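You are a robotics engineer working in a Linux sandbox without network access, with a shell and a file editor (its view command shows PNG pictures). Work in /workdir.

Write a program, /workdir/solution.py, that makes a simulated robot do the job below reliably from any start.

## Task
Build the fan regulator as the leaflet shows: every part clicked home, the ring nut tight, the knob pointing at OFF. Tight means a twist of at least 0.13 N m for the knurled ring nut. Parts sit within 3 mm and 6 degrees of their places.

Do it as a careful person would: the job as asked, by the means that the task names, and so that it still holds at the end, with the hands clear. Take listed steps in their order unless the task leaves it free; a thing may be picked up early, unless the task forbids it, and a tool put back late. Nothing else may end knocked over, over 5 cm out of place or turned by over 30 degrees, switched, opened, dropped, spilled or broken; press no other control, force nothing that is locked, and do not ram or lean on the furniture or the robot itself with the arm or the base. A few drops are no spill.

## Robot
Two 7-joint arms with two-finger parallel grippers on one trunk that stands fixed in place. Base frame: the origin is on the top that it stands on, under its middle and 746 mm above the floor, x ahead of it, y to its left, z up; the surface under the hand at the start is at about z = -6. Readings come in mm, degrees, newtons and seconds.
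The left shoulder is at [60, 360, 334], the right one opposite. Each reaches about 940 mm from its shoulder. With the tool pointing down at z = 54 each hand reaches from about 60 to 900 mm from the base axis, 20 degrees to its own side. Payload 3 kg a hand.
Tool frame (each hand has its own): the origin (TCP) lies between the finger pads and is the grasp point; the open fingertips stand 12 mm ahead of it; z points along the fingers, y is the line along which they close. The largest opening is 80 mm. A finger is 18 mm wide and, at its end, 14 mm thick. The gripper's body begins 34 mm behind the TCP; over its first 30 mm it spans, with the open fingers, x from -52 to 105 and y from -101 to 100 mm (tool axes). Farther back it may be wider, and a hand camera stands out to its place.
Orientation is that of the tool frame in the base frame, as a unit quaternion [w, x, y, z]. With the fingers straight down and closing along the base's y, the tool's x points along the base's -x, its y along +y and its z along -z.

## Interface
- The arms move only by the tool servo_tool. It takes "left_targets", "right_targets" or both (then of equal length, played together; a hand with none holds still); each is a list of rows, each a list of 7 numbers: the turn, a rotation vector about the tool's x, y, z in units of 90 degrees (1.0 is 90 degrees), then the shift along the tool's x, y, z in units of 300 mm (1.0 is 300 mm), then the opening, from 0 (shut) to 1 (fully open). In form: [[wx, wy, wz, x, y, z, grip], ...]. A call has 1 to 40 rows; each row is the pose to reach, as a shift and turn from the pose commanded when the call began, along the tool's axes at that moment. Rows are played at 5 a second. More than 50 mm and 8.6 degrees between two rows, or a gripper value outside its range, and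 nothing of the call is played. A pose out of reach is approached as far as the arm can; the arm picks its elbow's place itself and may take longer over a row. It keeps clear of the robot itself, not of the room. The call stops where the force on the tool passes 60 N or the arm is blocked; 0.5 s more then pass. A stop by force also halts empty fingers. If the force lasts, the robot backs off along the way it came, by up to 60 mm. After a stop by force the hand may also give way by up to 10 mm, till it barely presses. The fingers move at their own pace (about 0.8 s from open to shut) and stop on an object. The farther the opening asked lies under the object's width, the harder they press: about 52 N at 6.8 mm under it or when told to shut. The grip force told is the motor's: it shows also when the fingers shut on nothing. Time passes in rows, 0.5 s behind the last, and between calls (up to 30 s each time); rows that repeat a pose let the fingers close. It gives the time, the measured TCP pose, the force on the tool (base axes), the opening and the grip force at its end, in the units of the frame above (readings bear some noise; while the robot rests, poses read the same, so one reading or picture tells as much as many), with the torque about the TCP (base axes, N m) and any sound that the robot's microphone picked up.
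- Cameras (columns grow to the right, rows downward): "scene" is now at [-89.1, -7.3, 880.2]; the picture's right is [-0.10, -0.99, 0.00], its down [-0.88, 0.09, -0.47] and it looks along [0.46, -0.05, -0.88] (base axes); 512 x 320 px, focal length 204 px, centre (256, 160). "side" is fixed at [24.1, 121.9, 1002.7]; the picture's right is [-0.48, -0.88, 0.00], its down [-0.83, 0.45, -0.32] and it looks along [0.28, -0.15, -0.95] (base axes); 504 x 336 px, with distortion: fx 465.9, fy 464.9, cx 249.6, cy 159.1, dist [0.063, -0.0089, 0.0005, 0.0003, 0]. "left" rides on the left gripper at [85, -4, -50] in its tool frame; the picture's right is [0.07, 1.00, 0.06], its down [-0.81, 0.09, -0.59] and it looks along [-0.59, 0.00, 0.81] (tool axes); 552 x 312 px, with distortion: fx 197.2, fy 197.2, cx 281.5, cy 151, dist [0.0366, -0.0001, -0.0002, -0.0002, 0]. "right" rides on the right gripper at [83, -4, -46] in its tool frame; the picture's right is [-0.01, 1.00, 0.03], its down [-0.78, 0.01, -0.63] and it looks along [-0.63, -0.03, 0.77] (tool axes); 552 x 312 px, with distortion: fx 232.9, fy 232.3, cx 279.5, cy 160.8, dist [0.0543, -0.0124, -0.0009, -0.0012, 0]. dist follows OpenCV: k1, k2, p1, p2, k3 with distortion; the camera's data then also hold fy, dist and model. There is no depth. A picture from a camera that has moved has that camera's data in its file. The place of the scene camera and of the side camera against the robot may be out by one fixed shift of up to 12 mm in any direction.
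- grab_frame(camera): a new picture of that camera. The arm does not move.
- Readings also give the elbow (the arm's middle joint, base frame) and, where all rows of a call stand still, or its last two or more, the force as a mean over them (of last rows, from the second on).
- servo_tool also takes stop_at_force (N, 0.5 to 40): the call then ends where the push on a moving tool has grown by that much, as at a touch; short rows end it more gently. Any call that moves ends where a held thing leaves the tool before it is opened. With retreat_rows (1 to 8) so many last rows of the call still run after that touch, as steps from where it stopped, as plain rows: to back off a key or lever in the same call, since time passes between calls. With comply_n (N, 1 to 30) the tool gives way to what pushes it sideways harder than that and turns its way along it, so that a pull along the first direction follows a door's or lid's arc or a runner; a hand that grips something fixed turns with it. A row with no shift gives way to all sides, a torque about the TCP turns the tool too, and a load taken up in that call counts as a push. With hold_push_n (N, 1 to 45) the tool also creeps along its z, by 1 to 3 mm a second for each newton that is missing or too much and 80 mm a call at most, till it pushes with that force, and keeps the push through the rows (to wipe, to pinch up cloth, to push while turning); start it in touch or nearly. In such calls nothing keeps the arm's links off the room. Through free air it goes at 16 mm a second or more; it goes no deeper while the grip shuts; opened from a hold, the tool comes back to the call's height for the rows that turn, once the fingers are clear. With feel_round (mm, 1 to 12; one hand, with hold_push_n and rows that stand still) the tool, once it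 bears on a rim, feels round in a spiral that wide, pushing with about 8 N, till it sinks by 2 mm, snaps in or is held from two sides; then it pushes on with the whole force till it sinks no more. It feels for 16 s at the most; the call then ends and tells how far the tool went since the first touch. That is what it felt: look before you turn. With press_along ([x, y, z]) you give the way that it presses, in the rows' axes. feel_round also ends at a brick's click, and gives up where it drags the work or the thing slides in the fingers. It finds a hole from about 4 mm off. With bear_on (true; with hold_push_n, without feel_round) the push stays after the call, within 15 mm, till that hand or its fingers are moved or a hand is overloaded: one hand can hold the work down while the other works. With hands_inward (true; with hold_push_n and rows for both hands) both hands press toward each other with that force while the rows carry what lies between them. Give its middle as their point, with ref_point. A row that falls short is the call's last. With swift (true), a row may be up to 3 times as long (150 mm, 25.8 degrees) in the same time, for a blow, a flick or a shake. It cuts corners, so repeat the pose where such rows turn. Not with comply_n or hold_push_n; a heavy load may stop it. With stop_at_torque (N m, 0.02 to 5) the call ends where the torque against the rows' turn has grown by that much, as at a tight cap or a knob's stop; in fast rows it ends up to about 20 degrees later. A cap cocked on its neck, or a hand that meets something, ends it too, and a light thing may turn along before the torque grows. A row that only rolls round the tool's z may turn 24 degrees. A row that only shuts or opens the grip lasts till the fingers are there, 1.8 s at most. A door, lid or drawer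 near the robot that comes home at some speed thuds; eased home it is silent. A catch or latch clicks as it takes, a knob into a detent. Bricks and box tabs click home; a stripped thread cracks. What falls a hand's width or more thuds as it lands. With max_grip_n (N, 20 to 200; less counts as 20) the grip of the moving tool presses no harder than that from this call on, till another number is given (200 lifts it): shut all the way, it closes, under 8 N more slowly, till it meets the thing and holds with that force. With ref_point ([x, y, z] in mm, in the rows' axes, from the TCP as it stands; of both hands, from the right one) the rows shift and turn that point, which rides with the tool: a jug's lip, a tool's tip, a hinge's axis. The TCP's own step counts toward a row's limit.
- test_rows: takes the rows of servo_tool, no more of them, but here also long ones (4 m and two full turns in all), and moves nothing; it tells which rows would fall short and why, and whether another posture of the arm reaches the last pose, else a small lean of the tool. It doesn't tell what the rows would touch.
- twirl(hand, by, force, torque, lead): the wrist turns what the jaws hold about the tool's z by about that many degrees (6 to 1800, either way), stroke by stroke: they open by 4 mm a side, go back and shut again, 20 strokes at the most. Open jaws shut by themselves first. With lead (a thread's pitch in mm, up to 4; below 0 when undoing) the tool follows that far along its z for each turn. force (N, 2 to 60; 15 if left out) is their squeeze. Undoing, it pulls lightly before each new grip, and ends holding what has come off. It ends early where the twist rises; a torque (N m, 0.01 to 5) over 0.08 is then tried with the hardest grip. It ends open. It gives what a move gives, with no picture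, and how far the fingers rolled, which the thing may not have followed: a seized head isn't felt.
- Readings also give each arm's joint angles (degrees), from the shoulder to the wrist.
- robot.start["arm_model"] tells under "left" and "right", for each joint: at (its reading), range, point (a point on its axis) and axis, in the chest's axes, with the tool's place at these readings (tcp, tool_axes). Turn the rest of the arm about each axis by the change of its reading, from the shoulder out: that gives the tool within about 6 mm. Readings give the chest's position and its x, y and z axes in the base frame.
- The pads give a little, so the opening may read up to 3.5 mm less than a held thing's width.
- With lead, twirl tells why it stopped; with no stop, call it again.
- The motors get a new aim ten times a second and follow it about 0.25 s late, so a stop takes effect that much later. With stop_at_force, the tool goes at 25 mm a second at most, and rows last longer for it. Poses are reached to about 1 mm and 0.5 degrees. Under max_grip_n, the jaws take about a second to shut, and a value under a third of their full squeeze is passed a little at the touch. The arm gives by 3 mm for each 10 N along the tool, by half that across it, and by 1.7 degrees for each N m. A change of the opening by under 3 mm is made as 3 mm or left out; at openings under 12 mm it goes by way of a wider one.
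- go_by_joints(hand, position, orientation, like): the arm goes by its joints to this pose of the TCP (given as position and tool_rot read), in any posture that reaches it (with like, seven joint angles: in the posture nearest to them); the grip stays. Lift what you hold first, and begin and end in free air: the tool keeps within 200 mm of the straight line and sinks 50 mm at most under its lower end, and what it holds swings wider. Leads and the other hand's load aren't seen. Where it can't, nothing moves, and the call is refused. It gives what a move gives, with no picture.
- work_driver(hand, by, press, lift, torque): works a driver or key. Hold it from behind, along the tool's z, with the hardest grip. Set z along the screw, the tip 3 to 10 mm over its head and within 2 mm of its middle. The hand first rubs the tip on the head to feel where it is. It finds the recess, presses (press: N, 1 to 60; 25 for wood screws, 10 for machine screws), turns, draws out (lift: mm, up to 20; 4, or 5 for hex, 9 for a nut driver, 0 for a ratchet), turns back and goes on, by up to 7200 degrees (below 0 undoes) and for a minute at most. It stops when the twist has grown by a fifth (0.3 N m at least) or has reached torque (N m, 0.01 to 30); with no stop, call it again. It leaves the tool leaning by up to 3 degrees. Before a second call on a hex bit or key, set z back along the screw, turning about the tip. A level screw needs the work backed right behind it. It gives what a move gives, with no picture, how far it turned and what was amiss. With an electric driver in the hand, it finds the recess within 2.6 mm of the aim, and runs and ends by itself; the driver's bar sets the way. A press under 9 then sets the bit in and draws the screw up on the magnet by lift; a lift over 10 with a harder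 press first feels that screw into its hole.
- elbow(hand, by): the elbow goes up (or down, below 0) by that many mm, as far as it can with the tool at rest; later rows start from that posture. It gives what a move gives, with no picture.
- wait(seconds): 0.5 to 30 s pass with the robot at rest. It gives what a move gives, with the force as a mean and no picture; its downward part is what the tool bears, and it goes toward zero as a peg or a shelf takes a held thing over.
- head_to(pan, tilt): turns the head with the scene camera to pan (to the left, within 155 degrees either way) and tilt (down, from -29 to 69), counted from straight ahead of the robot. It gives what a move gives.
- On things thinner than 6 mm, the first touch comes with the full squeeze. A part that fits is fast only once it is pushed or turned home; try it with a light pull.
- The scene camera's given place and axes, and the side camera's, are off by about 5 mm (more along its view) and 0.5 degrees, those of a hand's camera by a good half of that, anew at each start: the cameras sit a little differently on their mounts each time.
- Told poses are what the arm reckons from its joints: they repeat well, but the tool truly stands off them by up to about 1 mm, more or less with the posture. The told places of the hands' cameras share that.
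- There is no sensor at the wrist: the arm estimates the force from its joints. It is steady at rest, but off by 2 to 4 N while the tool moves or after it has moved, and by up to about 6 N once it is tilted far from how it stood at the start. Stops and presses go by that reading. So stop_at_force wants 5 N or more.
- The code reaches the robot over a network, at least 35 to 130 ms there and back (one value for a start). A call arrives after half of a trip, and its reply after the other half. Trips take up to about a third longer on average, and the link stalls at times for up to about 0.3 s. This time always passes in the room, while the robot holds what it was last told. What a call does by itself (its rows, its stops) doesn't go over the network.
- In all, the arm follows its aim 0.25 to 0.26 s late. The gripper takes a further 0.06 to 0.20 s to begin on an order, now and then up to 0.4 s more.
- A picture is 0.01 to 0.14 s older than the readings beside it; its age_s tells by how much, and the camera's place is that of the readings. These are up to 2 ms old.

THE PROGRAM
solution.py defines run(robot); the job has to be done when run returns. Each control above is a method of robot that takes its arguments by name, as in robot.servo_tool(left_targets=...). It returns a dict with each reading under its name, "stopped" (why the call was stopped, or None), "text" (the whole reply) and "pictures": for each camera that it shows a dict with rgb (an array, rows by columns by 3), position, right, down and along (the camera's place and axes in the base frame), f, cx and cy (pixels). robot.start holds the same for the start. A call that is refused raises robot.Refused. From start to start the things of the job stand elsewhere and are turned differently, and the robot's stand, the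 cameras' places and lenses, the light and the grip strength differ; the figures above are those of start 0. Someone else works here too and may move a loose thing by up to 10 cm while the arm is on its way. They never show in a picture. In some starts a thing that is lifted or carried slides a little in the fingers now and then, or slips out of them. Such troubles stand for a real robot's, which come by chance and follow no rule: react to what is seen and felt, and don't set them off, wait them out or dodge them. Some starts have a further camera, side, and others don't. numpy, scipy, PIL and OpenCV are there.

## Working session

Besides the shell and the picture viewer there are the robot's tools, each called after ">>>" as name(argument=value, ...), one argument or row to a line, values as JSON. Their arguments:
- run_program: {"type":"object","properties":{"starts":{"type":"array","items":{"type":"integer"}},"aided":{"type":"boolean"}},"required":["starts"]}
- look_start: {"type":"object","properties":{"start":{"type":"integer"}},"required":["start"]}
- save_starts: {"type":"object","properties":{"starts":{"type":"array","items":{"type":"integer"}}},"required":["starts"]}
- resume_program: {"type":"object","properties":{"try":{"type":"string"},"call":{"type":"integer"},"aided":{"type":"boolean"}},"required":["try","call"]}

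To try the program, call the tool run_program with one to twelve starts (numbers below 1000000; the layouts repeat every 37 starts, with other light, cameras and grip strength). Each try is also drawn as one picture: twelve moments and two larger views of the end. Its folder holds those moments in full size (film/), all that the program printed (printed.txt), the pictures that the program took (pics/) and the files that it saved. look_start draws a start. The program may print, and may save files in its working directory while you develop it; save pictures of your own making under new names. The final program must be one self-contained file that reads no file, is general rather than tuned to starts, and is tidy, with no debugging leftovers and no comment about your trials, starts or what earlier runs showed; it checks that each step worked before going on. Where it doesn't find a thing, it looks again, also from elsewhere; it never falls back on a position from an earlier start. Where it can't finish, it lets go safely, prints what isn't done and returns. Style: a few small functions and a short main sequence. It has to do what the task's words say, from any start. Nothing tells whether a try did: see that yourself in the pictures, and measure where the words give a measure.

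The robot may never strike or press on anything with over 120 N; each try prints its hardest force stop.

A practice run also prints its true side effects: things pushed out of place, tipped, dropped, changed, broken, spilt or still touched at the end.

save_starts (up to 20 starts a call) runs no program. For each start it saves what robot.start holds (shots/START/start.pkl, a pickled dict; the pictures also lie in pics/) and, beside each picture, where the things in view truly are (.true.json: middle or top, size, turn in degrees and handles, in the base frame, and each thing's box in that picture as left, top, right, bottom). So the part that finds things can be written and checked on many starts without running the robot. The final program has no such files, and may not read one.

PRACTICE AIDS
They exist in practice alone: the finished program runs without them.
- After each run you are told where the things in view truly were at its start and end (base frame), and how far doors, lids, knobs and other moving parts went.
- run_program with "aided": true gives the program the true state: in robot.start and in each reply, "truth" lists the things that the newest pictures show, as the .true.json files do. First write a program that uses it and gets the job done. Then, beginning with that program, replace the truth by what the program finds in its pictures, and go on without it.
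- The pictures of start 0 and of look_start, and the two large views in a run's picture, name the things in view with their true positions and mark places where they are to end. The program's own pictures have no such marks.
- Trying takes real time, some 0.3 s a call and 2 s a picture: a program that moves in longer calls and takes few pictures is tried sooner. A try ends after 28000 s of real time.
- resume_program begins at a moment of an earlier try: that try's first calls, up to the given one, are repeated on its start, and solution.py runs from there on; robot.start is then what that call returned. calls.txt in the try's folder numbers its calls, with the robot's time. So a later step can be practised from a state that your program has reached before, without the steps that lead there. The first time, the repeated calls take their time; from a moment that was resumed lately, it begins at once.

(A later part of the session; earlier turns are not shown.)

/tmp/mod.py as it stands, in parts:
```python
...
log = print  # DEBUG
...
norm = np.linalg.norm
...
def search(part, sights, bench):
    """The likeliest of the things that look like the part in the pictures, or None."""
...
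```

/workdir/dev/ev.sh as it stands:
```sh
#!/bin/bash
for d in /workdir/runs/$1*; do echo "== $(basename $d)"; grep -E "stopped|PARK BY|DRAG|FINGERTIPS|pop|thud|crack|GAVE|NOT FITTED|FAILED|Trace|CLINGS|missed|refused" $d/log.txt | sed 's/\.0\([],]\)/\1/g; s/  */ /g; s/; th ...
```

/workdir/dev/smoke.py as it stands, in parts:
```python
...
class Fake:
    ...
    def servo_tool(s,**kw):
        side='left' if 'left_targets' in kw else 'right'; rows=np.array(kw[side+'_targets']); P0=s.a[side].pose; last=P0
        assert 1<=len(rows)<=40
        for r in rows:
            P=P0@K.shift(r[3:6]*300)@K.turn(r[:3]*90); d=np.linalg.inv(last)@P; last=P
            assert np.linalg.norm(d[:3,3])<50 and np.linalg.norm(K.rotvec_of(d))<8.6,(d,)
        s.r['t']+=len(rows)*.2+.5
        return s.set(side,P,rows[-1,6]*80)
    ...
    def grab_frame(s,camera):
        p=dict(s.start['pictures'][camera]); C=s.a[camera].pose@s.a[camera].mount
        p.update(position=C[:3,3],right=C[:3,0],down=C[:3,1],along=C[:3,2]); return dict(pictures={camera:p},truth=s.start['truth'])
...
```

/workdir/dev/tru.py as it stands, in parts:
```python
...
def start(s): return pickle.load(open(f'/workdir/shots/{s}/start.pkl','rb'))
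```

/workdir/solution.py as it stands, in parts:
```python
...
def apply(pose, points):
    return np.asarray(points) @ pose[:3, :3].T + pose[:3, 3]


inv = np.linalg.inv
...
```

```bash
cd /workdir/runs && ls -d 04[0-4]*; for d in 04[0-4]*; do echo "== $d"; head -1 $d/calls.txt | cut -c1-200; cat $d/log.txt | cut -c1-260 | head -24; done
```

```text
040_start6
041_start6
042_start6
043_start27
044_start15
044_start25
044_start6
044_start62
== 040_start6
1 1.3 s servo_tool
  start [309.5, 183.2, 67.7] [-0.3, 1.5, 1.2] 33.5 [([310.0, 182.0], [19.0, 67.0], -89.0, 0), ([310.0, 182.0], [55.0, 62.0], 128.0, 0)]   
  F5 [309.5, 182.9, 67.5] [-0.2, 1.2, 0.0] 32.0 [([310.0, 182.0], [19.0, 67.0], -89.0, 0), ([310.0, 182.0], [55.0, 62.0], 68.0, 0)]  60.0 
  F5 [309.9, 182.4, 66.4] [-0.9, 1.6, 0.0] 19.8 [([310.0, 182.0], [19.0, 67.0], -90.0, 0), ([310.0, 182.0], [54.0, 61.0], -180.0, 1)] pop 250.0 it has come off its thread
  F3 [308.6, 182.1, 65.8] [-1.3, 0.8, 0.3] 31.6 [([309.0, 182.0], [19.0, 67.0], -90.0, 0), ([309.0, 182.0], [53.0, 60.0], -119.0, 0)]  300.0 
  F8 [309.0, 182.0, 63.8] [-0.7, -0.1, -0.7] 31.8 [([310.0, 182.0], [19.0, 67.0], -90.0, 0), ([310.0, 182.0], [51.0, 58.0], -58.0, 0)]  300.0 
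  F15 [309.3, 181.7, 62.6] [-1.0, -0.4, -0.1] 31.8 [([310.0, 181.0], [19.0, 67.0], -90.0, 0), ([310.0, 181.0], [50.0, 57.0], 2.0, 0)]  300.0 
  F30 [308.2, 181.5, 62.0] [-1.3, 2.0, -0.6] 31.3 [([309.0, 181.0], [19.0, 67.0], -89.0, 0), ([309.0, 181.0], [49.0, 56.0], 62.0, 0)]  300.0 
  F30 [308.2, 181.6, 60.3] [-0.8, 1.6, 0.1] 31.6 [([309.0, 182.0], [19.0, 67.0], -90.0, 0), ([309.0, 182.0], [48.0, 55.0], 122.0, 0)]  300.0 
== 041_start6
1 1.3 s servo_tool
  start [309.5, 183.2, 67.7] [-0.3, 1.5, 1.2] 33.5 [([310.0, 182.0], [19.0, 67.0], -89.0, 0), ([310.0, 182.0], [55.0, 62.0], 128.0, 0)]   
[0. 1. 0.]  0.5/-1.0 pop [-2.1, -1.0, 1.8]
   [309.6, 183.7, 67.8] [-2.1, -1.0, 1.8] 19.5 [([310.0, 183.0], [19.0, 67.0], -89.0, 1), ([310.0, 183.0], [55.0, 62.0], 129.0, 1)] pop  
press 78.8 None 3.9  10.8  15.1  21.9  26.5  30.1 
[ 0. -1.  0.]  0.6/-3.1 1.1/-4.0 2.2/-4.9 pop [-2.1, 4.9, 1.1]
   [309.5, 181.0, 68.0] [-2.1, 4.9, 1.1] 19.4 [([310.0, 180.0], [19.0, 67.0], -89.0, 1), ([310.0, 180.0], [55.0, 62.0], 130.0, 0)] pop  
press 79.2 snap
[1. 0. 0.]  0.8/-1.4 1.3/-1.8 pop [-1.8, 0.6, -1.0]
   [310.8, 183.4, 67.9] [-1.8, 0.6, -1.0] 19.5 [([310.0, 181.0], [19.0, 67.0], -89.0, 1), ([311.0, 182.0], [55.0, 62.0], 129.0, 1)] pop  
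press 78.9 None 6.0  12.8  17.0  23.3  27.5  31.4 
[-1.  0.  0.]  0.2/0.7 pop [-0.7, 0.2, 3.8]
   [309.3, 183.3, 68.5] [-0.7, 0.2, 3.8] 19.4 [([310.0, 182.0], [19.0, 67.0], -88.0, 1), ([309.0, 182.0], [55.0, 62.0], 129.0, 1)] pop  
press 78.4 None 6.2  12.1  16.7  23.4  27.7  31.7 
[0. 0. 1.] pop 0.4/3.5 0.4/1.4 2.3/-0.4 3.4/-0.2 3.9/-0.3 4.5/-1.4 7.1/0.4 5.4/0.8
   [309.2, 182.6, 73.1] [0.0, 1.6, 0.8] 19.4 [([309.0, 181.0], [20.0, 68.0], -89.0, 0), ([310.0, 182.0], [60.0, 67.0], 129.0, 0)]   
press 78.5 snap
== 042_start6
1 1.3 s servo_tool
  start [309.5, 183.2, 67.7] [-0.3, 1.5, 1.2] 33.5 [([310.0, 182.0], [19.0, 67.0], -89.0, 0), ([310.0, 182.0], [55.0, 62.0], 128.0, 0)]   
      heard pop [309.8, 184.5, 67.9] 19.5 [-2.2, -4.5, 4.6]
[0. 1. 0.]  0.0/-1.1 1.3/-4.5 pop [-2.2, -4.5, 4.6]
   [309.8, 184.5, 67.9] [-2.2, -4.5, 4.6] 19.5 [([310.0, 183.0], [19.0, 67.0], -89.0, 2), ([310.0, 184.0], [55.0, 63.0], 129.0, 2)] pop  
      heard snap [309.2, 184.0, 66.9] 33.5 [-0.4, 1.1, -0.2]
press 78.6 None 5.9  12.6  17.2  23.9  28.5  33.1 
      heard pop [309.7, 183.3, 67.9] 19.4 [-2.2, -0.4, 3.7]
[ 0. -1.  0.] pop 0.5/-1.6 0.9/-2.3 2.1/-3.7 2.5/-6.2 3.1/-7.5 3.6/-10.4 5.3/-12.1 5.5/-13.8
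   [309.3, 177.7, 68.8] [-2.2, 13.8, 6.0] 19.3 [([310.0, 179.0], [19.0, 68.0], -89.0, 4), ([310.0, 178.0], [55.0, 64.0], 131.0, 4)]   
      heard snap [310.0, 183.6, 78.6] 0.0 [-0.4, 0.9, -0.3]
press 78.6 snap
      heard pop [309.9, 183.1, 67.9] 19.3 [-3.2, 1.4, 3.4]
[1. 0. 0.]  0.1/-1.3 0.4/-3.2 pop [-3.2, 1.4, 3.4]
   [309.9, 183.1, 67.9] [-3.2, 1.4, 3.4] 19.3 [([309.0, 180.0], [19.0, 67.0], -88.0, 0), ([309.0, 180.0], [55.0, 62.0], 132.0, 0)] pop  
      heard snap [309.5, 182.9, 66.7] 33.3 [-0.4, 0.5, 0.1]
press 78.6 None 5.7  12.3  16.0  22.8  27.2  31.9 
      heard pop [308.5, 182.7, 68.5] 19.5 [-1.0, -0.3, 2.4]
[-1.  0.  0.]  1.0/1.0 pop [-1.0, -0.3, 2.4]
   [308.5, 182.7, 68.5] [-1.0, -0.3, 2.4] 19.5 [([308.0, 181.0], [20.0, 68.0], -88.0, 1), ([308.0, 181.0], [56.0, 63.0], 132.0, 1)] pop  
      heard snap [310.2, 184.1, 79.2] 0.0 [0.0, 1.7, 0.2]
press 79.2 snap
[0. 0. 1.]  0.9/-0.4 0.9/-0.6 1.4/-4.0 4.2/-1.9 3.9/-2.1 5.0/-2.0 5.8/-1.4 5.6/-1.4
   [309.6, 183.3, 73.3] [-1.4, 1.8, -1.4] 19.3 [([309.0, 181.0], [19.0, 67.0], -89.0, 0), ([309.0, 180.0], [60.0, 67.0], 132.0, 0)]   
      heard pop [309.6, 182.4, 68.6] 19.2 [-2.0, 2.0, 0.9]
== 043_start27
1 1.3 s servo_tool
  start [276.4, -47.1, 21.5] [0.0, -1.0, 0.3] 21.8 [([278.0, -50.0, 12.0], [8.0, 16.0], -57.0, 94)]  
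  up [276.4, -47.8, 41.3] [-0.4, 0.3, -2.4] 21.8 [([278.0, -51.0, 32.0], [28.0, 36.0], -56.0, 93)]  
  down [276.1, -46.8, 21.3] [-0.8, 0.8, 3.3] 21.8 [([278.0, -50.0, 12.0], [8.0, 17.0], -59.0, 95)]  
  shut [277.2, -46.4, 21.5] [-0.1, 1.1, -0.6] 13.0 [([277.0, -46.0, 12.0], [8.0, 16.0], -57.0, 92)]  
  open [276.0, -47.4, 21.7] [-0.5, 0.8, 0.0] 23.9 [([278.0, -52.0, 12.0], [8.0, 16.0], -59.0, 91)]  
  up [276.4, -47.5, 41.3] [-0.6, 1.4, -0.9] 23.9 [([279.0, -52.0, 31.0], [27.0, 35.0], -44.0, 91)]  
  press [276.7, -47.6, 20.1] [0.6, 2.1, -0.3] 23.9 [([279.0, -51.0, 11.0], [8.0, 15.0], 149.0, 90)]  stopped in row 8 (right ha
  open [276.7, -47.5, 20.0] [0.3, 1.8, -0.3] 47.9 [([279.0, -51.0, 11.0], [8.0, 15.0], 139.0, 90)]  
  up [275.8, -47.0, 41.2] [0.2, 1.0, -1.1] 47.9 [([279.0, -51.0, 11.0], [8.0, 15.0], 120.0, 90)]  
== 044_start15
1 1.2 s servo_tool
mat q0.46 [364.37 -12.41   4.17] leaflet q0.44 [622.6  -44.77 164.75] [[622.0, -44.0, 126.0], -102.0, 0, [-6.0, 259.0]]
calibrated left 10 q0.66 [364.19 -14.35   5.24] 0.937 [ 1.04 -1.33 -0.22] [[364.0, -14.0, 14.0], -101.0, 0, [5.0, 24.0]]
calibrated right 10 q0.64 [364.1  -14.32   4.96] 0.934 [ 0.84  1.55 -3.58] [[364.0, -14.0, 14.0], -101.0, 0, [5.0, 24.0]]
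leaflet [622.75 -43.95 165.57]
 stock cover [0.83, 0.09, 0.16, 0.02] err [ 0.5 -0.5 -0.6] tilt 0/0 yaw -0
 stock circuit board [0.89] err [ 0.7 -0.  -0.2] tilt 0/0 yaw 0
 stock knob [0.78, 0.08, 0.09, 0.08] err [ 0.7 -0.3  0.1] tilt 0/0 yaw -1
 stock rotary switch [0.75, 0.09] err [0.2 0.3 0.2] tilt 107/107
 stock dial plate [0.28] err [ 0.4 -0.2 -0.8] tilt 0/0 yaw 0
 stock large capacitor [0.86, 0.35, 0.08] err [0.5 0.5 0.9] tilt 90/90
 stock ceramic resistor [0.96, 0.25] err [ 0.4 -0.4 -0.2] tilt 90/90
 stock ring nut [0.89, 0.03, 0.05, 0.01] err [ 0.2 -0.2 -0.5] tilt 0/0 yaw -117
 stock medium capacitor [0.67, 0.0] err [ 0.  -0.3  0.6] tilt 90/90
 stock terminal block [0.94, 0.21, 0.03, 0.21] err [ 0.4  0.  -0.6] tilt 90/90
 stock small capacitor [0.93, 0.0] err [ 0.3 -0.5  0.5] tilt 90/90
 locate ['l20', 'l22'] q0.54 a0.95 err [ 0.4  0.3 -0.3] tilt 108/107
 picked left tilt 25->50 cost 1.5  w 26.9/28.1 t213 call 130
 locate ['l23', 'l25'] q0.57 a0.71 err [ 0.3 -0.6 -1.1] tilt 0/0 yaw -180
 picked left tilt 0->-0 cost -7.9 FINAL w 27.2/28.1 t260 call 162
FINAL GRASP
Traceback (most recent call last):
  File "solution.py", line 1732, in run
    try: run2(Spy(robot))
         ~~~~^^^^^^^^^^^^
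== 044_start25
1 1.2 s servo_tool
mat q0.54 [335.93  13.56  12.88] leaflet q0.53 [587.87  68.01 173.42] [[589.0, 66.0, 132.0], -91.0, 0, [-1.0, 264.0]]
calibrated left 10 q0.65 [337.06  12.25  10.47] 0.943 [-2.52  0.1   2.37] [[337.0, 12.0, 20.0], -89.0, 0, [10.0, 29.0]]
calibrated right 10 q0.65 [336.82  11.82  10.55] 0.944 [ 2.36 -0.76 -3.49] [[337.0, 12.0, 20.0], -89.0, 0, [10.0, 29.0]]
leaflet [589.15  66.49 171.09]
 stock cover [0.88, 0.03, 0.03] err [ 0.2  0.1 -1.4] tilt 0/0 yaw 0
 stock circuit board [0.86] err [-0.2  0.5  0.2] tilt 0/0 yaw 0
 stock knob [0.85, 0.18, 0.06] err [ 0.6  0.4 -0.4] tilt 0/0 yaw -0
 stock rotary switch [0.64, 0.14] err [-1.  -0.  -1.6] tilt 90/90
 stock dial plate [0.72, 0.01] err [-0.5 -0.6 -0.8] tilt 0/0 yaw -0
 stock large capacitor [0.89, 0.4, 0.09, 0.03] err [-0.4  0.5 -0.3] tilt 90/90
 stock ceramic resistor [0.86, 0.35, 0.25, 0.24] err [-0.3  0.  -0. ] tilt 90/90
 stock ring nut [0.92, -0.01, 0.08] err [-0.6 -0.3  0.9] tilt 0/0 yaw -42
 stock medium capacitor [0.73] err [ 0.2 -0.1 -0.8] tilt 90/90
 stock terminal block [0.97, 0.16, 0.03, 0.11] err [ 0.7  0.2 -1.3] tilt 90/90
 stock small capacitor [0.87] err [-0.3  0.4 -0.7] tilt 90/90
 locate ['r20', 'r22'] q0.65 a0.94 err [-0.4 -0.2 -0.6] tilt 90/90
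 picked right tilt 15->50 cost -2.6  w 28.4/28.3 t192 call 113
 locate ['r23', 'r25'] q0.59 a0.69 err [ 0.3 -0.4 -0. ] tilt 0/0 yaw -0
 picked right tilt 1->0 cost -7.9 FINAL w 27.4/28.3 t237 call 139
FINAL GRASP
Traceback (most recent call last):
  File "solution.py", line 1732, in run
    try: run2(Spy(robot))
         ~~~~^^^^^^^^^^^^
== 044_start6
1 1.7 s servo_tool
mat q0.42 [311.5  183.78  -2.43] leaflet q0.61 [561.   176.7  158.12] [[557.0, 176.0, 127.0], -91.0, 0, [-6.0, 260.0]]
calibrated left 10 q0.66 [309.1  181.87   5.46] 0.937 [ 5.25 -0.17 -4.79] [[309.0, 181.0, 15.0], -89.0, 0, [6.0, 24.0]]
   ELBOW right [46.  47.9 10.1 86.8 19.5 70.9 38.9] [265.69 204.97  69.66] [ 77.63  37.04   0.   106.86 -43.85  53.88 -45.4 ] [ 62.  39.  18. 106. -55.  61. -40.]
   ELBOW right [46.  47.9 10.1 86.8 19.5 70.9 38.9] [265.69 204.97  69.66] [ 77.63  37.04   0.   106.86 -43.85  53.88 -45.4 ] [ 62.  39.  18. 106. -55.  60. -40.]
calibrated right 9 q0.63 [308.29 181.92   4.66] 0.935 [ 1.82  1.13 -3.6 ] [[309.0, 181.0, 15.0], -89.0, 0, [6.0, 24.0]]
leaflet [556.87 176.5  165.25]
 stock cover [0.84, 0.05, 0.01, 0.0] err [-0.4  1.  -1.4] tilt 0/0 yaw -0
 stock circuit board [0.65] err [ 0.1  0.7 -0.6] tilt 0/0 yaw -0
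 stock knob [0.29, 0.08, 0.1, 0.12] err [ 0.1  0.9 -0.4] tilt 72/0
 stock rotary switch [0.8, 0.13, 0.31] err [-0.9  0.2 -1. ] tilt 90/90
 stock dial plate [0.88, -0.0, 0.04] err [-0.8  0.2 -1.4] tilt 0/0 yaw -0
 stock large capacitor [0.79, 0.12, 0.01, 0.0] err [-0.3  1.1 -1. ] tilt 90/90
 stock ceramic resistor [0.88, 0.31] err [-0.2  0.5 -1. ] tilt 90/90
 stock ring nut [0.93, 0.04, 0.0, 0.0] err [-0.7 -0.1 -0.5] tilt 0/0 yaw -111
 stock medium capacitor [0.49] err [-0.2  0.6 -0.8] tilt 90/90
 stock terminal block [0.76, 0.11, 0.18, 0.05] err [-0.5  0.7 -0.8] tilt 90/90
 stock small capacitor [1.04, 0.05, 0.03] err [-0.5  0.6 -0.1] tilt 90/90
   ELBOW right [ 71.5  28.1  -2.8 132.5  16.4  -0.5 -37. ] [ 432.85 -294.44  731.77] [ 10.   -12.29   0.    69.26   0.   123.03  10.  ] [ 63. -17. -36.  69. -12. 124.  21.]
   ELBOW right [ 71.5  28.1  -2.8 132.5  16.4  -0.5 -37. ] [ 432.85 -294.44  731.77] [ 10.   -12.29   0.    69.26   0.   123.03  10.  ] [ 62. -17. -36.  69. -12. 124.  21.]
   ELBOW right [ 71.5  28.1  -2.8 132.5  16.4  -0.5 -37. ] [ 432.85 -294.44  731.77] [ 10.   -12.29   0.    69.26   0.   123.03  10.  ] [ 62. -17. -35.  69. -12. 124.  21.]
   ELBOW right [ 71.5  28.1  -2.8 132.5  16.4  -0.5 -37. ] [ 432.85 -294.44  731.77] [ 10.   -12.29   0.    69.26   0.   123.03  10.  ] [ 55. -15. -32.  69. -10. 124.  19.]
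   PARK BY JOINTS right [296.1 167.2  73.8] [ 71.5  28.1  -2.8 132.5  16.4  -0.5 -37. ]
   untwist right [ 81.  -1. -15. 132.  -1.  29. -23.] 
 locate ['l19', 'l21'] q0.65 a0.93 err [-0.8 -0.1 -0.9] tilt 90/90
== 044_start62
1 1.0 s servo_tool
mat q0.42 [331.09  10.81  20.77] leaflet q0.38 [585.7   68.23 181.36] [[589.0, 66.0, 132.0], -91.0, 0, [-1.0, 264.0]]
calibrated left 10 q0.67 [336.62  11.99  10.46] 0.943 [-10.39   3.23   8.43] [[337.0, 12.0, 20.0], -89.0, 0, [10.0, 29.0]]
calibrated right 10 q0.57 [335.89  11.43  10.03] 0.942 [-2.05 -0.6   0.16] [[337.0, 12.0, 20.0], -89.0, 0, [10.0, 29.0]]
leaflet [588.67  65.96 170.57]
 stock cover [0.89, 0.03, 0.03, 0.02] err [-0.8 -0.1 -1.2] tilt 0/0 yaw 0
 stock circuit board [0.78] err [-0.2  0.3  0.1] tilt 0/0 yaw 0
 stock knob [0.73, 0.14, 0.07] err [-0.3  0.3 -1.3] tilt 0/0 yaw 3
 stock rotary switch [0.62] err [-0.8  1.  -1. ] tilt 90/90
 stock dial plate [0.49, 0.01] err [-1.6  0.6 -1.1] tilt 0/0 yaw 0
 stock large capacitor [0.95, 0.35, 0.03, 0.04] err [-0.2  0.6  0. ] tilt 90/90
 stock ceramic resistor [0.9, 0.32, 0.18, 0.24] err [-2.1 -0.7  0.1] tilt 77/90
 stock ring nut [0.85, 0.0, 0.11] err [-0.6  0.   0.4] tilt 0/0 yaw 175
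 stock medium capacitor [0.82] err [-0.7  0.6 -0.5] tilt 90/90
 stock terminal block [1.04, 0.12, 0.12, 0.13] err [-0.2 -0.2 -1.2] tilt 90/90
 stock small capacitor [0.82] err [-0.4 -0.5 -1.2] tilt 90/90
 locate ['r20', 'r22'] q0.56 a0.79 err [-1.3  0.2 -2. ] tilt 90/90
 picked right tilt 15->50 cost -2.6  w 28.4/28.3 t180 call 110
 locate ['r23', 'r25'] q0.57 a0.68 err [-1.  -0.5 -1.2] tilt 0/0 yaw -0
 picked right tilt 0->0 cost -7.9 FINAL w 27.3/28.3 t223 call 136
FINAL GRASP
Traceback (most recent call last):
  File "solution.py", line 1732, in run
    try: run2(Spy(robot))
         ~~~~^^^^^^^^^^^^
```

```bash
cd /workdir/dev && cat > n3.py <<'EOF'
import glob,re,numpy as np
np.set_printoptions(precision=1,suppress=True,linewidth=200)
for d in sorted(glob.glob('../runs/045_*')+glob.glob('../runs/039_*')+glob.glob('../runs/03[5-8]_*')):
    try: L=open(d+'/log.txt').read(); S=open(d+'/spy.txt').read().splitlines()
    except: continue
    cal={m[0][0]:np.array(m[1].split(),float) for m in re.findall(r'calibrated (\w+) \d+ q\S+ \[([^\]]*)\]',L)}
    tw=[i for i,l in enumerate(S) if ' twirl ' in l]
    if not tw or 'start25' in d or not cal: continue
    side=S[tw[0]].split()[3]
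    pos=lambda l:np.array(re.search(r'\} \[([^\]]*)\]',l).group(1).split(','),float)
    P=np.array([pos(S[i-1]) for i in tw])-cal[side]; E=np.array([pos(S[i]) for i in tw])-cal[side]
    pops=[k for k,i in enumerate(tw) if 'pop' in S[i]]
    pr=re.search(r'rotary switch t.*?press ([^\n]*)',L,re.S)
    print(d[8:],side,'mean start',P[:,:2].mean(0),'%.1f'%np.linalg.norm(P[:,:2].mean(0)),'max end %.1f'%np.linalg.norm(E[:,:2],axis=1).max(),'n',len(tw),'POP' if pops else '',[(k,E[k,:2].round(1).tolist()) for k in pops],pr and pr.group(1))
EOF
python n3.py
```

```text
039_start10 l mean start [-0.4 -1.2] 1.3 max end 1.3 n 9  [] 44.4/6 44.2/15 43.0/17 snap
039_start20 l mean start [0.9 1.9] 2.1 max end 1.4 n 7  [] 48.4/4 48.2/11 47.1/14 snap
039_start21 l mean start [ 0.8 -0.9] 1.3 max end 2.1 n 10  [] 46.7/5 46.3/41 45.2/42 snap
039_start22 l mean start [ 0. -1.] 1.0 max end 1.2 n 9  [] 48.7/6 48.3/32 47.5/36 snap
039_start23 l mean start [0.3 0.9] 1.0 max end 1.1 n 9  [] 41.6/4 38.9/41 38.0/46 snap
039_start24 l mean start [-0.3  0.1] 0.3 max end 1.1 n 10  [] 36.7/3 36.7/3 snap
039_start26 r mean start [-0.3  0.1] 0.3 max end 0.8 n 8  [] 47.5/3 47.5/3 snap
039_start27 r mean start [0.4 1.7] 1.8 max end 1.8 n 8  [] 41.6/6 41.6/6 40.6/12 snap
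039_start28 l mean start [-0.7  0.4] 0.8 max end 1.2 n 9  [] 48.1/5 47.9/11 46.7/14 snap
039_start6 r mean start [1.1 1.3] 1.7 max end 2.0 n 10 POP [(0, [1.2, 1.0])] snap
039_start8 l mean start [0.8 0.6] 1.0 max end 1.4 n 7  [] 36.3/7 36.3/7 35.5/11 snap
045_start1 l mean start [0.6 1.1] 1.2 max end 1.1 n 8  [] 43.2/4 43.0/13 42.0/16 snap
045_start29 l mean start [0.8 1.5] 1.7 max end 1.1 n 8  [] 44.4/6 44.2/22 43.3/29 snap
045_start30 l mean start [ 1.6 -0.8] 1.8 max end 1.8 n 10  [] 40.7/6 40.3/25 39.2/31 snap
045_start31 l mean start [ 1.7 -1. ] 1.9 max end 1.7 n 9 POP [(2, [1.0, -1.3])] snap
045_start32 l mean start [0.4 0.1] 0.4 max end 1.6 n 10 POP [(0, [-0.3, 0.3])] 43.1/8 42.7/29 41.7/35 snap
045_start33 l mean start [ 1.2 -1. ] 1.6 max end 1.4 n 10  [] 41.0/5 40.7/38 39.7/42 snap
045_start34 l mean start [0.9 0.9] 1.3 max end 1.8 n 8  [] 45.5/5 45.1/41 44.4/46 snap
045_start35 r mean start [0.4 1.1] 1.2 max end 1.3 n 9  [] 42.1/5 42.2/24 41.0/31 snap
045_start36 l mean start [1.5 0.8] 1.7 max end 2.0 n 9 POP [(2, [1.5, 0.3])] 46.5/5 46.0/26 45.0/30 snap
045_start37 l mean start [ 0.6 -0.4] 0.7 max end 1.2 n 9  [] 38.6/6 38.2/32 37.5/36 snap
045_start6 r mean start [-1.4 -3.2] 3.5 max end 4.0 n 11 POP [(0, [-4.0, -0.6])] snap
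```

```bash
cd /workdir/runs && for s in 6 31 32 36; do echo == $s; grep calibrated 045_start$s/log.txt; n=$(grep -n twirl 045_start$s/calls.txt | head -1 | cut -d: -f1); sed -n "$((n-6)),$((n))p" 045_start$s/calls.txt | tr '\n' ';'; echo; n=$(grep -n twirl 045_start$s/spy.txt | head -1 | cut -d: -f1); sed -n "$((n-5)),$((n))p" 045_start$s/spy.txt | sed 's/_targets//; s/; the commanded pose[a-z ]*//' | cut -c1-230; done; sed -n '/^dial plate t/,/^knob t/p' 045_start6/log.txt | grep -vE " short |ELBOW" | cut -c1-200
```

```text
== 6
calibrated left 10 q0.64 [309.   181.77   5.6 ] 0.937 [ 5.11 -0.31 -5.04] [[309.0, 181.0, 15.0], -89.0, 0, [6.0, 24.0]]
calibrated right 9 q0.61 [308.38 181.79   4.81] 0.937 [ 2.02  1.2  -3.92] [[309.0, 181.0, 15.0], -89.0, 0, [6.0, 24.0]]
737 1152.0 s servo_tool;738 1152.1 s grab_frame;739 1153.2 s servo_tool;740 1154.0 s servo_tool;741 1154.7 s servo_tool;742 1155.4 s servo_tool;743 1160.4 s twirl;
737 t1152 servo_tool r {'right': 7, 'stop_at_force': 6} [307.0, 178.5, 72.3] [-1.2, 1.3, -0.6] [-0.14, -0.26, -0.02] 20.3 35.5 [55, 31, 10, 117, -11, 32, 7]  
739 t1153 servo_tool r {'right': 1} [307.0, 178.5, 72.3] [-1.2, 1.3, -0.5] [-0.14, -0.27, -0.01] 33.3 0.2 [55, 31, 10, 117, -11, 32, 7]  
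740 t1154 servo_tool r {'right': 1, 'stop_at_force': 8} [306.9, 178.2, 66.9] [-1.1, 0.3, -0.3] [-0.13, -0.14, -0.04] 33.3 0.1 [54, 32, 10, 118, -10, 31, 7]  
741 t1155 servo_tool r {'right': 1} [306.8, 178.3, 67.1] [-1.0, 0.4, 0.0] [-0.16, -0.12, -0.03] 33.3 0.0 [54, 32, 10, 118, -10, 31, 7]  
742 t1155 servo_tool r {'right': 1} [306.8, 178.3, 68.1] [-0.7, 0.9, -0.7] [-0.15, -0.06, -0.03] 33.3 0.1 [54, 32, 11, 117, -10, 32, 7]  
743 t1160 twirl r {'by': 300, 'force': 30, 'torque': 0.25, 'lead': np.float64(1.40494509247406)} [304.4, 181.2, 68.0] [-0.8, 1.0, 0.1] [-0.14, -0.04, -0.08] 20.1 27.9 [66, 32, -1, 117, 0, 32, 60] it has come off its thread and is 
== 31
calibrated left 10 q0.67 [343.06 -22.47   6.29] 0.966 [ 2.31 -0.21  2.15] [[342.0, -23.0, 16.0], -76.0, 0, [6.0, 25.0]]
calibrated right 10 q0.55 [341.96 -21.96   6.18] 0.968 [ 0.31  0.48 -0.34] [[342.0, -23.0, 16.0], -76.0, 0, [6.0, 25.0]]
682 1154.4 s servo_tool;683 1155.2 s servo_tool;684 1157.0 s servo_tool;685 1157.2 s grab_frame;686 1158.2 s servo_tool;687 1159.0 s servo_tool;688 1177.8 s twirl;
682 t1154 servo_tool l {'left': 1, 'stop_at_force': 8} [344.1, -22.9, 88.1] [-1.1, 0.4, 0.4] [-0.03, 0.13, 0.02] 20.0 50.6 [78, 17, -23, 141, 16, 24, -12]  
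683 t1155 servo_tool l {'left': 1} [344.2, -22.9, 88.9] [-1.5, 0.5, 0.0] [-0.05, 0.07, 0.0] 20.0 50.9 [79, 17, -23, 141, 16, 24, -11]  
684 t1157 servo_tool l {'left': 6, 'stop_at_force': 6} [344.8, -23.2, 74.0] [-1.6, 0.8, 1.4] [-0.08, -0.06, 0.1] 20.0 51.1 [77, 19, -21, 141, 18, 22, -13]  
686 t1158 servo_tool l {'left': 1} [344.7, -23.2, 74.0] [-1.3, 0.8, 1.6] [-0.08, -0.02, 0.11] 34.0 0.2 [77, 19, -21, 141, 18, 22, -13]  
687 t1159 servo_tool l {'left': 1, 'stop_at_force': 8} [344.5, -23.0, 69.6] [0.2, 0.1, 0.8] [-0.07, 0.24, 0.11] 34.0 0.0 [77, 20, -20, 141, 19, 21, -14]  
688 t1178 twirl l {'by': 300, 'force': 30, 'torque': 0.25, 'lead': np.float64(1.4493919562363016)} [343.5, -22.4, 68.6] [0.6, 1.0, 1.7] [-0.25, 0.07, -0.03] 32.1 0.1 [33, 20, 18, 141, -17, 22, -108]  {'fingers rolled': 300.0, 'str
== 32
calibrated left 10 q0.64 [330.8  -77.1    8.65] 0.964 [-3.61 -1.17  9.39] [[330.0, -77.0, 18.0], -103.0, 0, [8.0, 27.0]]
calibrated right 10 q0.63 [329.99 -76.99   8.4 ] 0.962 [ 4.76  0.18 -5.28] [[330.0, -77.0, 18.0], -103.0, 0, [8.0, 27.0]]
902 1501.9 s servo_tool;903 1503.7 s servo_tool;904 1503.8 s grab_frame;905 1504.7 s servo_tool;906 1505.5 s servo_tool;907 1506.3 s servo_tool;908 1512.9 s twirl;
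902 t1502 servo_tool l {'left': 1, 'stop_at_force': 8} [331.8, -76.7, 90.8] [-0.6, 1.2, 2.6] [-0.07, -0.06, -0.14] 20.2 29.9 [57, 19, 1, 134, -1, 26, 1]  
903 t1504 servo_tool l {'left': 6, 'stop_at_force': 6} [331.2, -76.9, 75.9] [-1.0, 0.7, 3.9] [-0.18, -0.22, 0.01] 20.2 29.5 [56, 21, 2, 134, 0, 24, 0]  
905 t1505 servo_tool l {'left': 1} [331.1, -76.9, 76.5] [-0.2, 0.4, 3.0] [-0.13, -0.07, -0.07] 33.1 0.1 [56, 21, 2, 134, 0, 24, 0]  
906 t1506 servo_tool l {'left': 1, 'stop_at_force': 8} [331.8, -76.8, 71.3] [-0.4, 0.8, 2.7] [-0.22, -0.1, 0.1] 33.1 0.1 [57, 22, 1, 134, -1, 24, 1]  
907 t1506 servo_tool l {'left': 1} [331.4, -77.2, 71.4] [0.2, 0.2, 3.0] [-0.12, 0.0, 0.05] 33.1 0.1 [57, 22, 1, 134, -1, 24, 0]  
908 t1513 twirl l {'by': 300, 'force': 30, 'torque': 0.25, 'lead': np.float64(1.4456497206949308)} [330.5, -76.8, 71.6] [-1.4, 1.5, 6.6] [-0.05, 0.04, -0.08] 20.2 30.0 [22, 27, 33, 132, -32, 28, -137] it has come off its thread an
== 36
calibrated left 10 q0.52 [345.91  27.86   3.98] 0.978 [ 0.76 -0.96  0.3 ] [[346.0, 28.0, 14.0], -85.0, 0, [4.0, 23.0]]
calibrated right 10 q0.61 [345.2   28.38   3.72] 0.981 [-1.5   0.81  2.64] [[346.0, 28.0, 14.0], -85.0, 0, [4.0, 23.0]]
821 1376.0 s servo_tool;822 1376.8 s servo_tool;823 1378.6 s servo_tool;824 1378.8 s grab_frame;825 1379.8 s servo_tool;826 1380.6 s servo_tool;827 1400.4 s twirl;
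821 t1376 servo_tool l {'left': 1} [346.4, 27.8, 88.2] [-1.2, 0.1, 0.4] [-0.06, 0.0, 0.11] 20.8 34.5 [68, 12, -17, 149, 9, 21, -6]  
822 t1377 servo_tool l {'left': 1} [346.4, 27.9, 88.1] [-0.7, 0.3, 1.1] [-0.08, 0.11, 0.1] 20.8 35.1 [68, 12, -17, 149, 10, 20, -7]  
823 t1379 servo_tool l {'left': 6, 'stop_at_force': 6} [347.3, 28.6, 73.4] [-1.4, 0.5, -0.7] [-0.11, -0.14, -0.05] 20.8 35.4 [66, 14, -15, 148, 12, 18, -10]  
825 t1380 servo_tool l {'left': 1} [347.4, 28.6, 73.5] [-1.3, 0.5, -0.5] [-0.1, -0.13, -0.05] 33.8 0.1 [66, 14, -15, 148, 12, 18, -10]  
826 t1381 servo_tool l {'left': 1, 'stop_at_force': 8} [347.4, 28.9, 69.1] [-1.0, -0.2, -0.3] [0.04, -0.09, -0.1] 33.8 0.0 [66, 15, -14, 148, 13, 18, -10]  
827 t1400 twirl l {'by': 300, 'force': 30, 'torque': 0.25, 'lead': np.float64(1.4664745192089517)} [347.1, 28.6, 68.2] [-1.9, 0.1, -0.3] [-0.08, -0.12, 0.08] 32.5 0.1 [27, 16, 19, 148, -18, 18, -108]  {'fingers rolled': 300.0, 'st
dial plate t1039 call 659
 locate ['r111', 'r113'] q0.68 a0.90 err [-0.4  0.5 -1.6] tilt 0/0 yaw -0
 picked right tilt 0->-0 cost -7.6 FINAL w 50.0/50.6 t1072 call 681
  load 114 q0.60/0.60 [ 0.    0.13 -0.1 ] [-0.   0.2 -0. ] err [-0.4  0.9 -1. ] tilt 0/0 yaw -1
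  host 1 q0.94/0.94 [-0.5 -0.1] [0.]
  touch [-0.2  0.2  0.8] [0.  1.9 0.6] 115 err [-0.5 -0.1 -2.2] tilt 0/0 yaw 0
  press 54.1/5 54.0/16 54.0/23 NO CLICK
  host 3 q0.78/0.78 [-0.1  0.1] [-0.]
  inspect 116 q0.68/0.68 [ 0.3 -0.3 -0.4] [0.3 2.1 0.1] err [-1.3 -0.4 -1.6] tilt 2/0 yaw 0
  FITTED seated
ring nut t1106 call 706
 locate ['r119', 'r121'] q0.68 a0.95 err [-0.6 -0.4 -0.8] tilt 0/0 yaw -65
 picked right tilt 0->0 cost -5.1 FINAL w 20.4/22.1 t1141 call 727
  load 122 q0.59/0.59 [0.01 0.03 0.76] [-0.  -0.1  0. ] err [ 0.5  1.7 -1.2] tilt 0/0 yaw -72
  host 1 q0.93/0.93 [-0.3 -0.6] [-0.]
  touch [-0.4 -0.1 13.4] [-1.2  1.3 -0.6] 123 err [  0.4   1.  -14.6] tilt 0/0 yaw -76
  twirl 60.0 f its thread and is still held [-2.6   2.7   0.27] [-0.8  1.   0.1] -0.6 pop 124 [[310.0, 181.0, 58.0], -72.0, 0, [55.0, 62.0]]
  twirl 300.0  [ 2.   2.5 -0.6] [-1.   0.3  0.7] 11.5 pop snap 125 [[310.0, 181.0, 57.0], -12.0, 0, [54.0, 61.0]]
  twirl 300.0  [ 2.3   2.8  -0.63] [-0.2  0.  -0.8] -9.9 pop snap 126 [[310.0, 181.0, 56.0], 49.0, 0, [52.0, 59.0]]
  twirl 300.0  [ 1.2   2.6  -0.16] [0.  1.4 0.6] 1.0 pop snap 127 [[309.0, 181.0, 55.0], 107.0, 0, [51.0, 58.0]]
  twirl 300.0  [ 1.8   3.1  -0.89] [-1.5  1.3  0.6] 9.4 pop snap 128 [[309.0, 181.0, 54.0], 167.0, 0, [50.0, 57.0]]
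  twirl 300.0  [ 2.5   2.8  -0.92] [-1.1  0.7 -0.9] -10.4 pop snap 129 [[310.0, 181.0, 52.0], -133.0, 0, [49.0, 56.0]]
  twirl 300.0  [ 1.8   2.9  -0.05] [-0.6  0.9 -0.3] 0.6 pop snap 130 [[310.0, 181.0, 51.0], -76.0, 0, [48.0, 55.0]]
  twirl 300.0  [ 2.1   3.   -1.28] [-0.6  0.6  0.1] 10.3 pop snap 131 [[309.0, 181.0, 50.0], -16.0, 0, [46.0, 54.0]]
  twirl 63.0 f its thread and is still held [ 2.1   2.6  -0.43] [-1.6  1.1  0. ] -4.0 pop snap 132 [[309.0, 181.0, 50.0], -64.0, 0, [46.0, 53.0]]
  twirl 2.0 t rose to the torque asked for [ 0.9   3.3  -0.53] [-0.9  0.7 -0.3] -6.6 pop snap 133 [[310.0, 181.0, 50.0], -70.0, 0, [46.0, 53.0]]
  twirl 12.0 t rose to the torque asked for [1.1  3.7  0.27] [0.1 0.2 0.5] 23.8 pop snap 134 [[310.0, 181.0, 50.0], -73.0, 0, [46.0, 53.0]]
  host 3 q0.83/0.83 [-0.5 -1.4] [-0.3]
  inspect 135 q0.64/0.64 [-0.1 -0.1  0.9] [-0.2  0.2  0.1] pop snap err [-1.2  0.5 -0.7] tilt 0/0 yaw -16
  FINGERTIPS rotary switch
  press 78.4/6 78.2/49 78.1/54 NO CLICK
  FINGERTIPS dial plate
  press 57.8/5 57.7/45 57.6/49 NO CLICK
  FITTED seated
knob t1464 call 844
```

```bash
cd /workdir/dev && cat > x8.py <<'EOF'
import numpy as np
from scipy.spatial.transform import Rotation as Ro
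f=open('log.txt','w')
def log(*a): print(*a,file=f,flush=True)
S={}; Z=np.array([0,0,1.])
CASES=[('right',(308.38,181.79),.937),('left',(343.06,-22.47),.966),('left',(330.8,-77.1),.964),('left',(345.91,27.86),.978)]
def pose(r):
    H=S['H']; w,x,y,z=r[H+'_tool_rot']; return np.array(r[H+'_position']),Ro.from_quat([x,y,z,w])
def go(robot,p,R,step,grip=0,**kw):
    H=S['H']; p0,R0=pose(S['r']); d=R0.inv().apply(p-p0); w=(R0.inv()*R).as_rotvec(degrees=True)
    n=int(max(np.linalg.norm(d)/step,np.linalg.norm(w)/8))+1
    S['r']=r=robot.servo_tool(**{H+'_targets':[[*(w*(k+1)/n/90),*(d*(k+1)/n/300),grip] for k in range(n)]},**kw)
    if r.get('heard'): log('      heard',r['heard'],r[H+'_position'],r[H+'_width'],r[H+'_contact_force'])
    return r
def level(R):
    x=-R.apply([1,0,0]); return Ro.from_rotvec([0,0,np.arctan2(x[1],x[0])])*Ro.from_rotvec([0,np.pi,0])
def setup(robot):
    S['r']=robot.start
    H,c,s=min(CASES,key=lambda k:np.linalg.norm(np.array(robot.start[k[0]+'_position'])-[*k[1],73])); S['H']=H
    return H,c,s
def T(robot,tag):
    H=S['H']; r=robot.grab_frame(camera=H); q=S['r']; log(' ',tag,q[H+'_position'],q[H+'_contact_force'],q[H+'_width'],np.round(q[H+'_joint angles']).astype(int).tolist(),[(t['centre'],t['yaw'],t['tilt']) for t in r['truth'] if t['name'] in('knurled ring nut','rotary switch')],q.get('heard') or '',q.get('fingers rolled',''),(q['stopped'] or '')[:26])
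def run(robot):
    H,c,s=setup(robot); top,R0=pose(robot.start); T(robot,'start'); rolled=0; z0=top[2]-4.6; lead=1.5*s; stops=0
    for k in range(14):
        go(robot,*pose(S['r']),5,grip=.42)
        if abs(S['r'][H+'_joint angles'][2])>30: S['r']=robot.elbow(hand=H,by=150)
        goal=np.r_[c,max(z0-lead*rolled/360,z0-8)]; R=level(pose(S['r'])[1])
        go(robot,goal,R,8,grip=.42)
        for _ in range(4):
            p=pose(S['r'])[0]
            if np.linalg.norm(p-goal)>0.5: go(robot,p+.6*(goal-p),R,8,grip=.42)
        S['r']=r=robot.twirl(hand=H,by=300,force=30,torque=0.25,lead=lead); T(robot,'tw')
        stops=stops+1 if 'torque asked' in (r['stopped'] or '') else 0
        if stops>1: break
        rolled+=max(r.get('fingers rolled',0),40)
EOF
cp x8.py ../solution.py
```

```text
(no output)
```

>>> resume_program(
  try="045_start6",
  call=737,
  aided=true,
)

```text
start 6: the program ran to its end; ended at 1399 s after 67 calls; force stops 0; side effects: the hand isn't clear of fr cover; picture: runs/047_start6/film.png
truly, at the start (base frame, mm): dial plate middle [362.0, -90.0, 19.0], turned -165.0 degrees; circuit board middle [347.0, 386.0, 20.0], turned -72.0 degrees; rotary switch middle [238.0, 340.0, 18.0], turned 46.0 degrees; large capacitor middle [351.0, 501.0, 11.0], turned 39.0 degrees; medium capacitor middle [373.0, 270.0, 10.0], turned 173.0 degrees; small capacitor middle [378.0, 303.0, 9.0], turned -112.0 degrees; ceramic resistor middle [192.0, 11.0, 10.0], turned 173.0 degrees; regulator cover middle [361.0, 60.0, 22.0], turned 4.0 degrees; knurled ring nut middle [177.0, -98.0, -2.0], turned -88.0 degrees; regulator knob middle [149.0, 36.0, 3.0], turned 165.0 degrees; fan regulator leaflet middle [557.0, 176.0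, 127.0], turned -91.0 degrees; regulator base middle [309.0, 181.0, 15.0], turned -89.0 degrees
truly, at the end (base frame, mm): dial plate middle [309.0, 181.0, 44.0], turned -90.0 degrees; circuit board middle [309.0, 182.0, 20.0], turned -89.0 degrees; rotary switch middle [310.0, 182.0, 44.0], turned -89.0 degrees; large capacitor middle [309.0, 207.0, 28.0], turned -89.0 degrees; medium capacitor middle [309.0, 224.0, 27.0], turned -90.0 degrees; small capacitor middle [310.0, 159.0, 26.0], turned 89.0 degrees; ceramic resistor middle [310.0, 147.0, 26.0], turned -89.0 degrees; regulator cover middle [309.0, 182.0, 29.0], turned -89.0 degrees; knurled ring nut middle [310.0, 182.0, 51.0], turned -74.0 degrees; regulator knob middle [149.0, 36.0, 3.0], turned 165.0 degrees; regulator base middle [309.0, 182.0, 15.0], turned -89.0 degrees; regulator kit board middle [300.0, 182.0, 6.0], turned -89.0 degrees; fan regulator leaflet middle [557.0, 176.0, 127.0], turned -91.0 degrees
```

>>> resume_program(
  try="045_start31",
  call=684,
  aided=true,
)

```text
start 31: the program ran to its end; ended at 1360 s after 49 calls; force stops 0; side effects: the hand isn't clear of fr cover; picture: runs/048_start31/film.png
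truly, at the start (base frame, mm): dial plate middle [461.0, -278.0, 20.0], turned -173.0 degrees; circuit board middle [334.0, 189.0, 21.0], turned 108.0 degrees; rotary switch middle [235.0, -89.0, 19.0], turned -79.0 degrees; large capacitor middle [214.0, 65.0, 12.0], turned 93.0 degrees; medium capacitor middle [253.0, 139.0, 11.0], turned 151.0 degrees; small capacitor middle [407.0, 134.0, 10.0], turned -95.0 degrees; ceramic resistor middle [479.0, -330.0, 10.0], turned -32.0 degrees; terminal block middle [378.0, -283.0, 11.0], turned 41.0 degrees; regulator cover middle [438.0, -171.0, 23.0], turned 101.0 degrees; knurled ring nut middle [297.0, -329.0, 10.0], turned 89.0 degrees; regulator knob middle [301.0, -153.0, 15.0], turned -83.0 degrees; fan regulator leaflet middle [578.0, 81.0, 127.0], turned -78.0 degrees; yellow link lead middle [370.0, -513.0, -4.0]; yellow link plug middle [288.0, -538.0, -1.0], turned 117.0 degrees; regulator base middle [342.0, -23.0, 16.0], turned -76.0 degrees; regulator kit board middle [333.0, -25.0, 6.0], turned -76.0 degrees
truly, at the end (base frame, mm): dial plate middle [343.0, -23.0, 46.0], turned -76.0 degrees; circuit board middle [342.0, -23.0, 21.0], turned -76.0 degrees; rotary switch middle [342.0, -23.0, 44.0], turned -77.0 degrees; large capacitor middle [336.0, 3.0, 29.0], turned -76.0 degrees; medium capacitor middle [332.0, 20.0, 28.0], turned -76.0 degrees; small capacitor middle [348.0, -45.0, 27.0], turned -76.0 degrees; ceramic resistor middle [351.0, -57.0, 28.0], turned -76.0 degrees; terminal block middle [354.0, -70.0, 28.0], turned 104.0 degrees; regulator cover middle [342.0, -23.0, 31.0], turned -76.0 degrees; knurled ring nut middle [342.0, -23.0, 52.0], turned -63.0 degrees; regulator knob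 middle [301.0, -154.0, 15.0], turned -83.0 degrees; regulator base middle [342.0, -23.0, 16.0], turned -76.0 degrees; regulator kit board middle [333.0, -25.0, 6.0], turned -76.0 degrees; fan regulator leaflet middle [578.0, 81.0, 127.0], turned -78.0 degrees
```

>>> resume_program(
  try="045_start32",
  call=903,
  aided=true,
)

```text
start 32: the program ran to its end; ended at 1742 s after 61 calls; force stops 0; side effects: the hand isn't clear of fr big; picture: runs/049_start32/film.png
truly, at the start (base frame, mm): dial plate middle [317.0, -359.0, 22.0], turned -172.0 degrees; circuit board middle [418.0, 117.0, 22.0], turned -88.0 degrees; rotary switch middle [348.0, 221.0, 21.0], turned -37.0 degrees; large capacitor middle [273.0, 156.0, 14.0], turned -163.0 degrees; medium capacitor middle [183.0, -223.0, 13.0], turned -39.0 degrees; small capacitor middle [375.0, 28.0, 12.0], turned 46.0 degrees; ceramic resistor middle [178.0, -172.0, 12.0], turned 173.0 degrees; terminal block middle [389.0, -98.0, 13.0], turned 166.0 degrees; regulator cover middle [326.0, -241.0, 25.0], turned 50.0 degrees; knurled ring nut middle [222.0, -342.0, 12.0], turned 92.0 degrees; regulator knob middle [166.0, -103.0, 5.0], turned -100.0 degrees; fan regulator leaflet middle [560.0, -159.0, 129.0], turned -100.0 degrees; yellow link lead middle [130.0, -571.0, -2.0]; yellow link plug middle [63.0, -607.0, 1.0], turned 87.0 degrees; regulator base middle [330.0, -77.0, 18.0], turned -103.0 degrees; regulator kit board middle [321.0, -75.0, 8.0], turned -103.0 degrees
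truly, at the end (base frame, mm): dial plate middle [330.0, -77.0, 48.0], turned -102.0 degrees; circuit board middle [330.0, -77.0, 23.0], turned -102.0 degrees; rotary switch middle [330.0, -77.0, 46.0], turned 78.0 degrees; large capacitor middle [336.0, -51.0, 31.0], turned 78.0 degrees; medium capacitor middle [339.0, -34.0, 30.0], turned 77.0 degrees; small capacitor middle [325.0, -99.0, 29.0], turned 78.0 degrees; ceramic resistor middle [323.0, -111.0, 29.0], turned 77.0 degrees; terminal block middle [320.0, -124.0, 29.0], turned -102.0 degrees; regulator cover middle [330.0, -77.0, 32.0], turned -102.0 degrees; knurled ring nut middle [330.0, -77.0, 54.0], turned 127.0 degrees; regulator knob middle [166.0, -103.0, 5.0], turned -100.0 degrees; regulator base middle [330.0, -77.0, 18.0], turned -102.0 degrees; regulator kit board middle [321.0, -75.0, 8.0], turned -103.0 degrees; fan regulator leaflet middle [560.0, -159.0, 129.0], turned -100.0 degrees
```

>>> resume_program(
  try="045_start36",
  call=823,
  aided=true,
)

```text
start 36: the program ran to its end; ended at 1620 s after 60 calls; force stops 0; side effects: the hand isn't clear of fr small; picture: runs/050_start36/film.png
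truly, at the start (base frame, mm): dial plate middle [417.0, -243.0, 17.0], turned -172.0 degrees; circuit board middle [367.0, 246.0, 18.0], turned 83.0 degrees; rotary switch middle [246.0, 288.0, 16.0], turned 1.0 degrees; large capacitor middle [267.0, 363.0, 10.0], turned 97.0 degrees; medium capacitor middle [411.0, 115.0, 9.0], turned 94.0 degrees; small capacitor middle [462.0, 194.0, -4.0], turned -175.0 degrees; ceramic resistor middle [208.0, -129.0, -4.0], turned -147.0 degrees; terminal block middle [409.0, -334.0, -3.0], turned -178.0 degrees; regulator cover middle [386.0, -142.0, 21.0], turned 142.0 degrees; knurled ring nut middle [234.0, -267.0, 2.0], turned 91.0 degrees; regulator knob middle [266.0, -16.0, 13.0], turned 140.0 degrees; fan regulator leaflet middle [601.0, 14.0, 125.0], turned -87.0 degrees; yellow link lead middle [352.0, -499.0, -6.0]; yellow link plug middle [273.0, -490.0, -3.0], turned 95.0 degrees; regulator base middle [346.0, 28.0, 14.0], turned -85.0 degrees; regulator kit board middle [336.0, 27.0, 4.0], turned -85.0 degrees
truly, at the end (base frame, mm): dial plate middle [346.0, 29.0, 44.0], turned -84.0 degrees; circuit board middle [346.0, 28.0, 19.0], turned -85.0 degrees; rotary switch middle [346.0, 28.0, 43.0], turned -85.0 degrees; large capacitor middle [344.0, 54.0, 27.0], turned 95.0 degrees; medium capacitor middle [342.0, 72.0, 26.0], turned 95.0 degrees; small capacitor middle [348.0, 5.0, 25.0], turned -85.0 degrees; ceramic resistor middle [349.0, -8.0, 25.0], turned -84.0 degrees; regulator cover middle [346.0, 28.0, 29.0], turned -85.0 degrees; knurled ring nut middle [346.0, 28.0, 50.0], turned -89.0 degrees; regulator knob middle [266.0, -16.0, 13.0], turned 140.0 degrees; regulator base middle [346.0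, 28.0, 14.0], turned -85.0 degrees; regulator kit board middle [336.0, 27.0, 4.0], turned -85.0 degrees; fan regulator leaflet middle [601.0, 14.0, 125.0], turned -87.0 degrees
```

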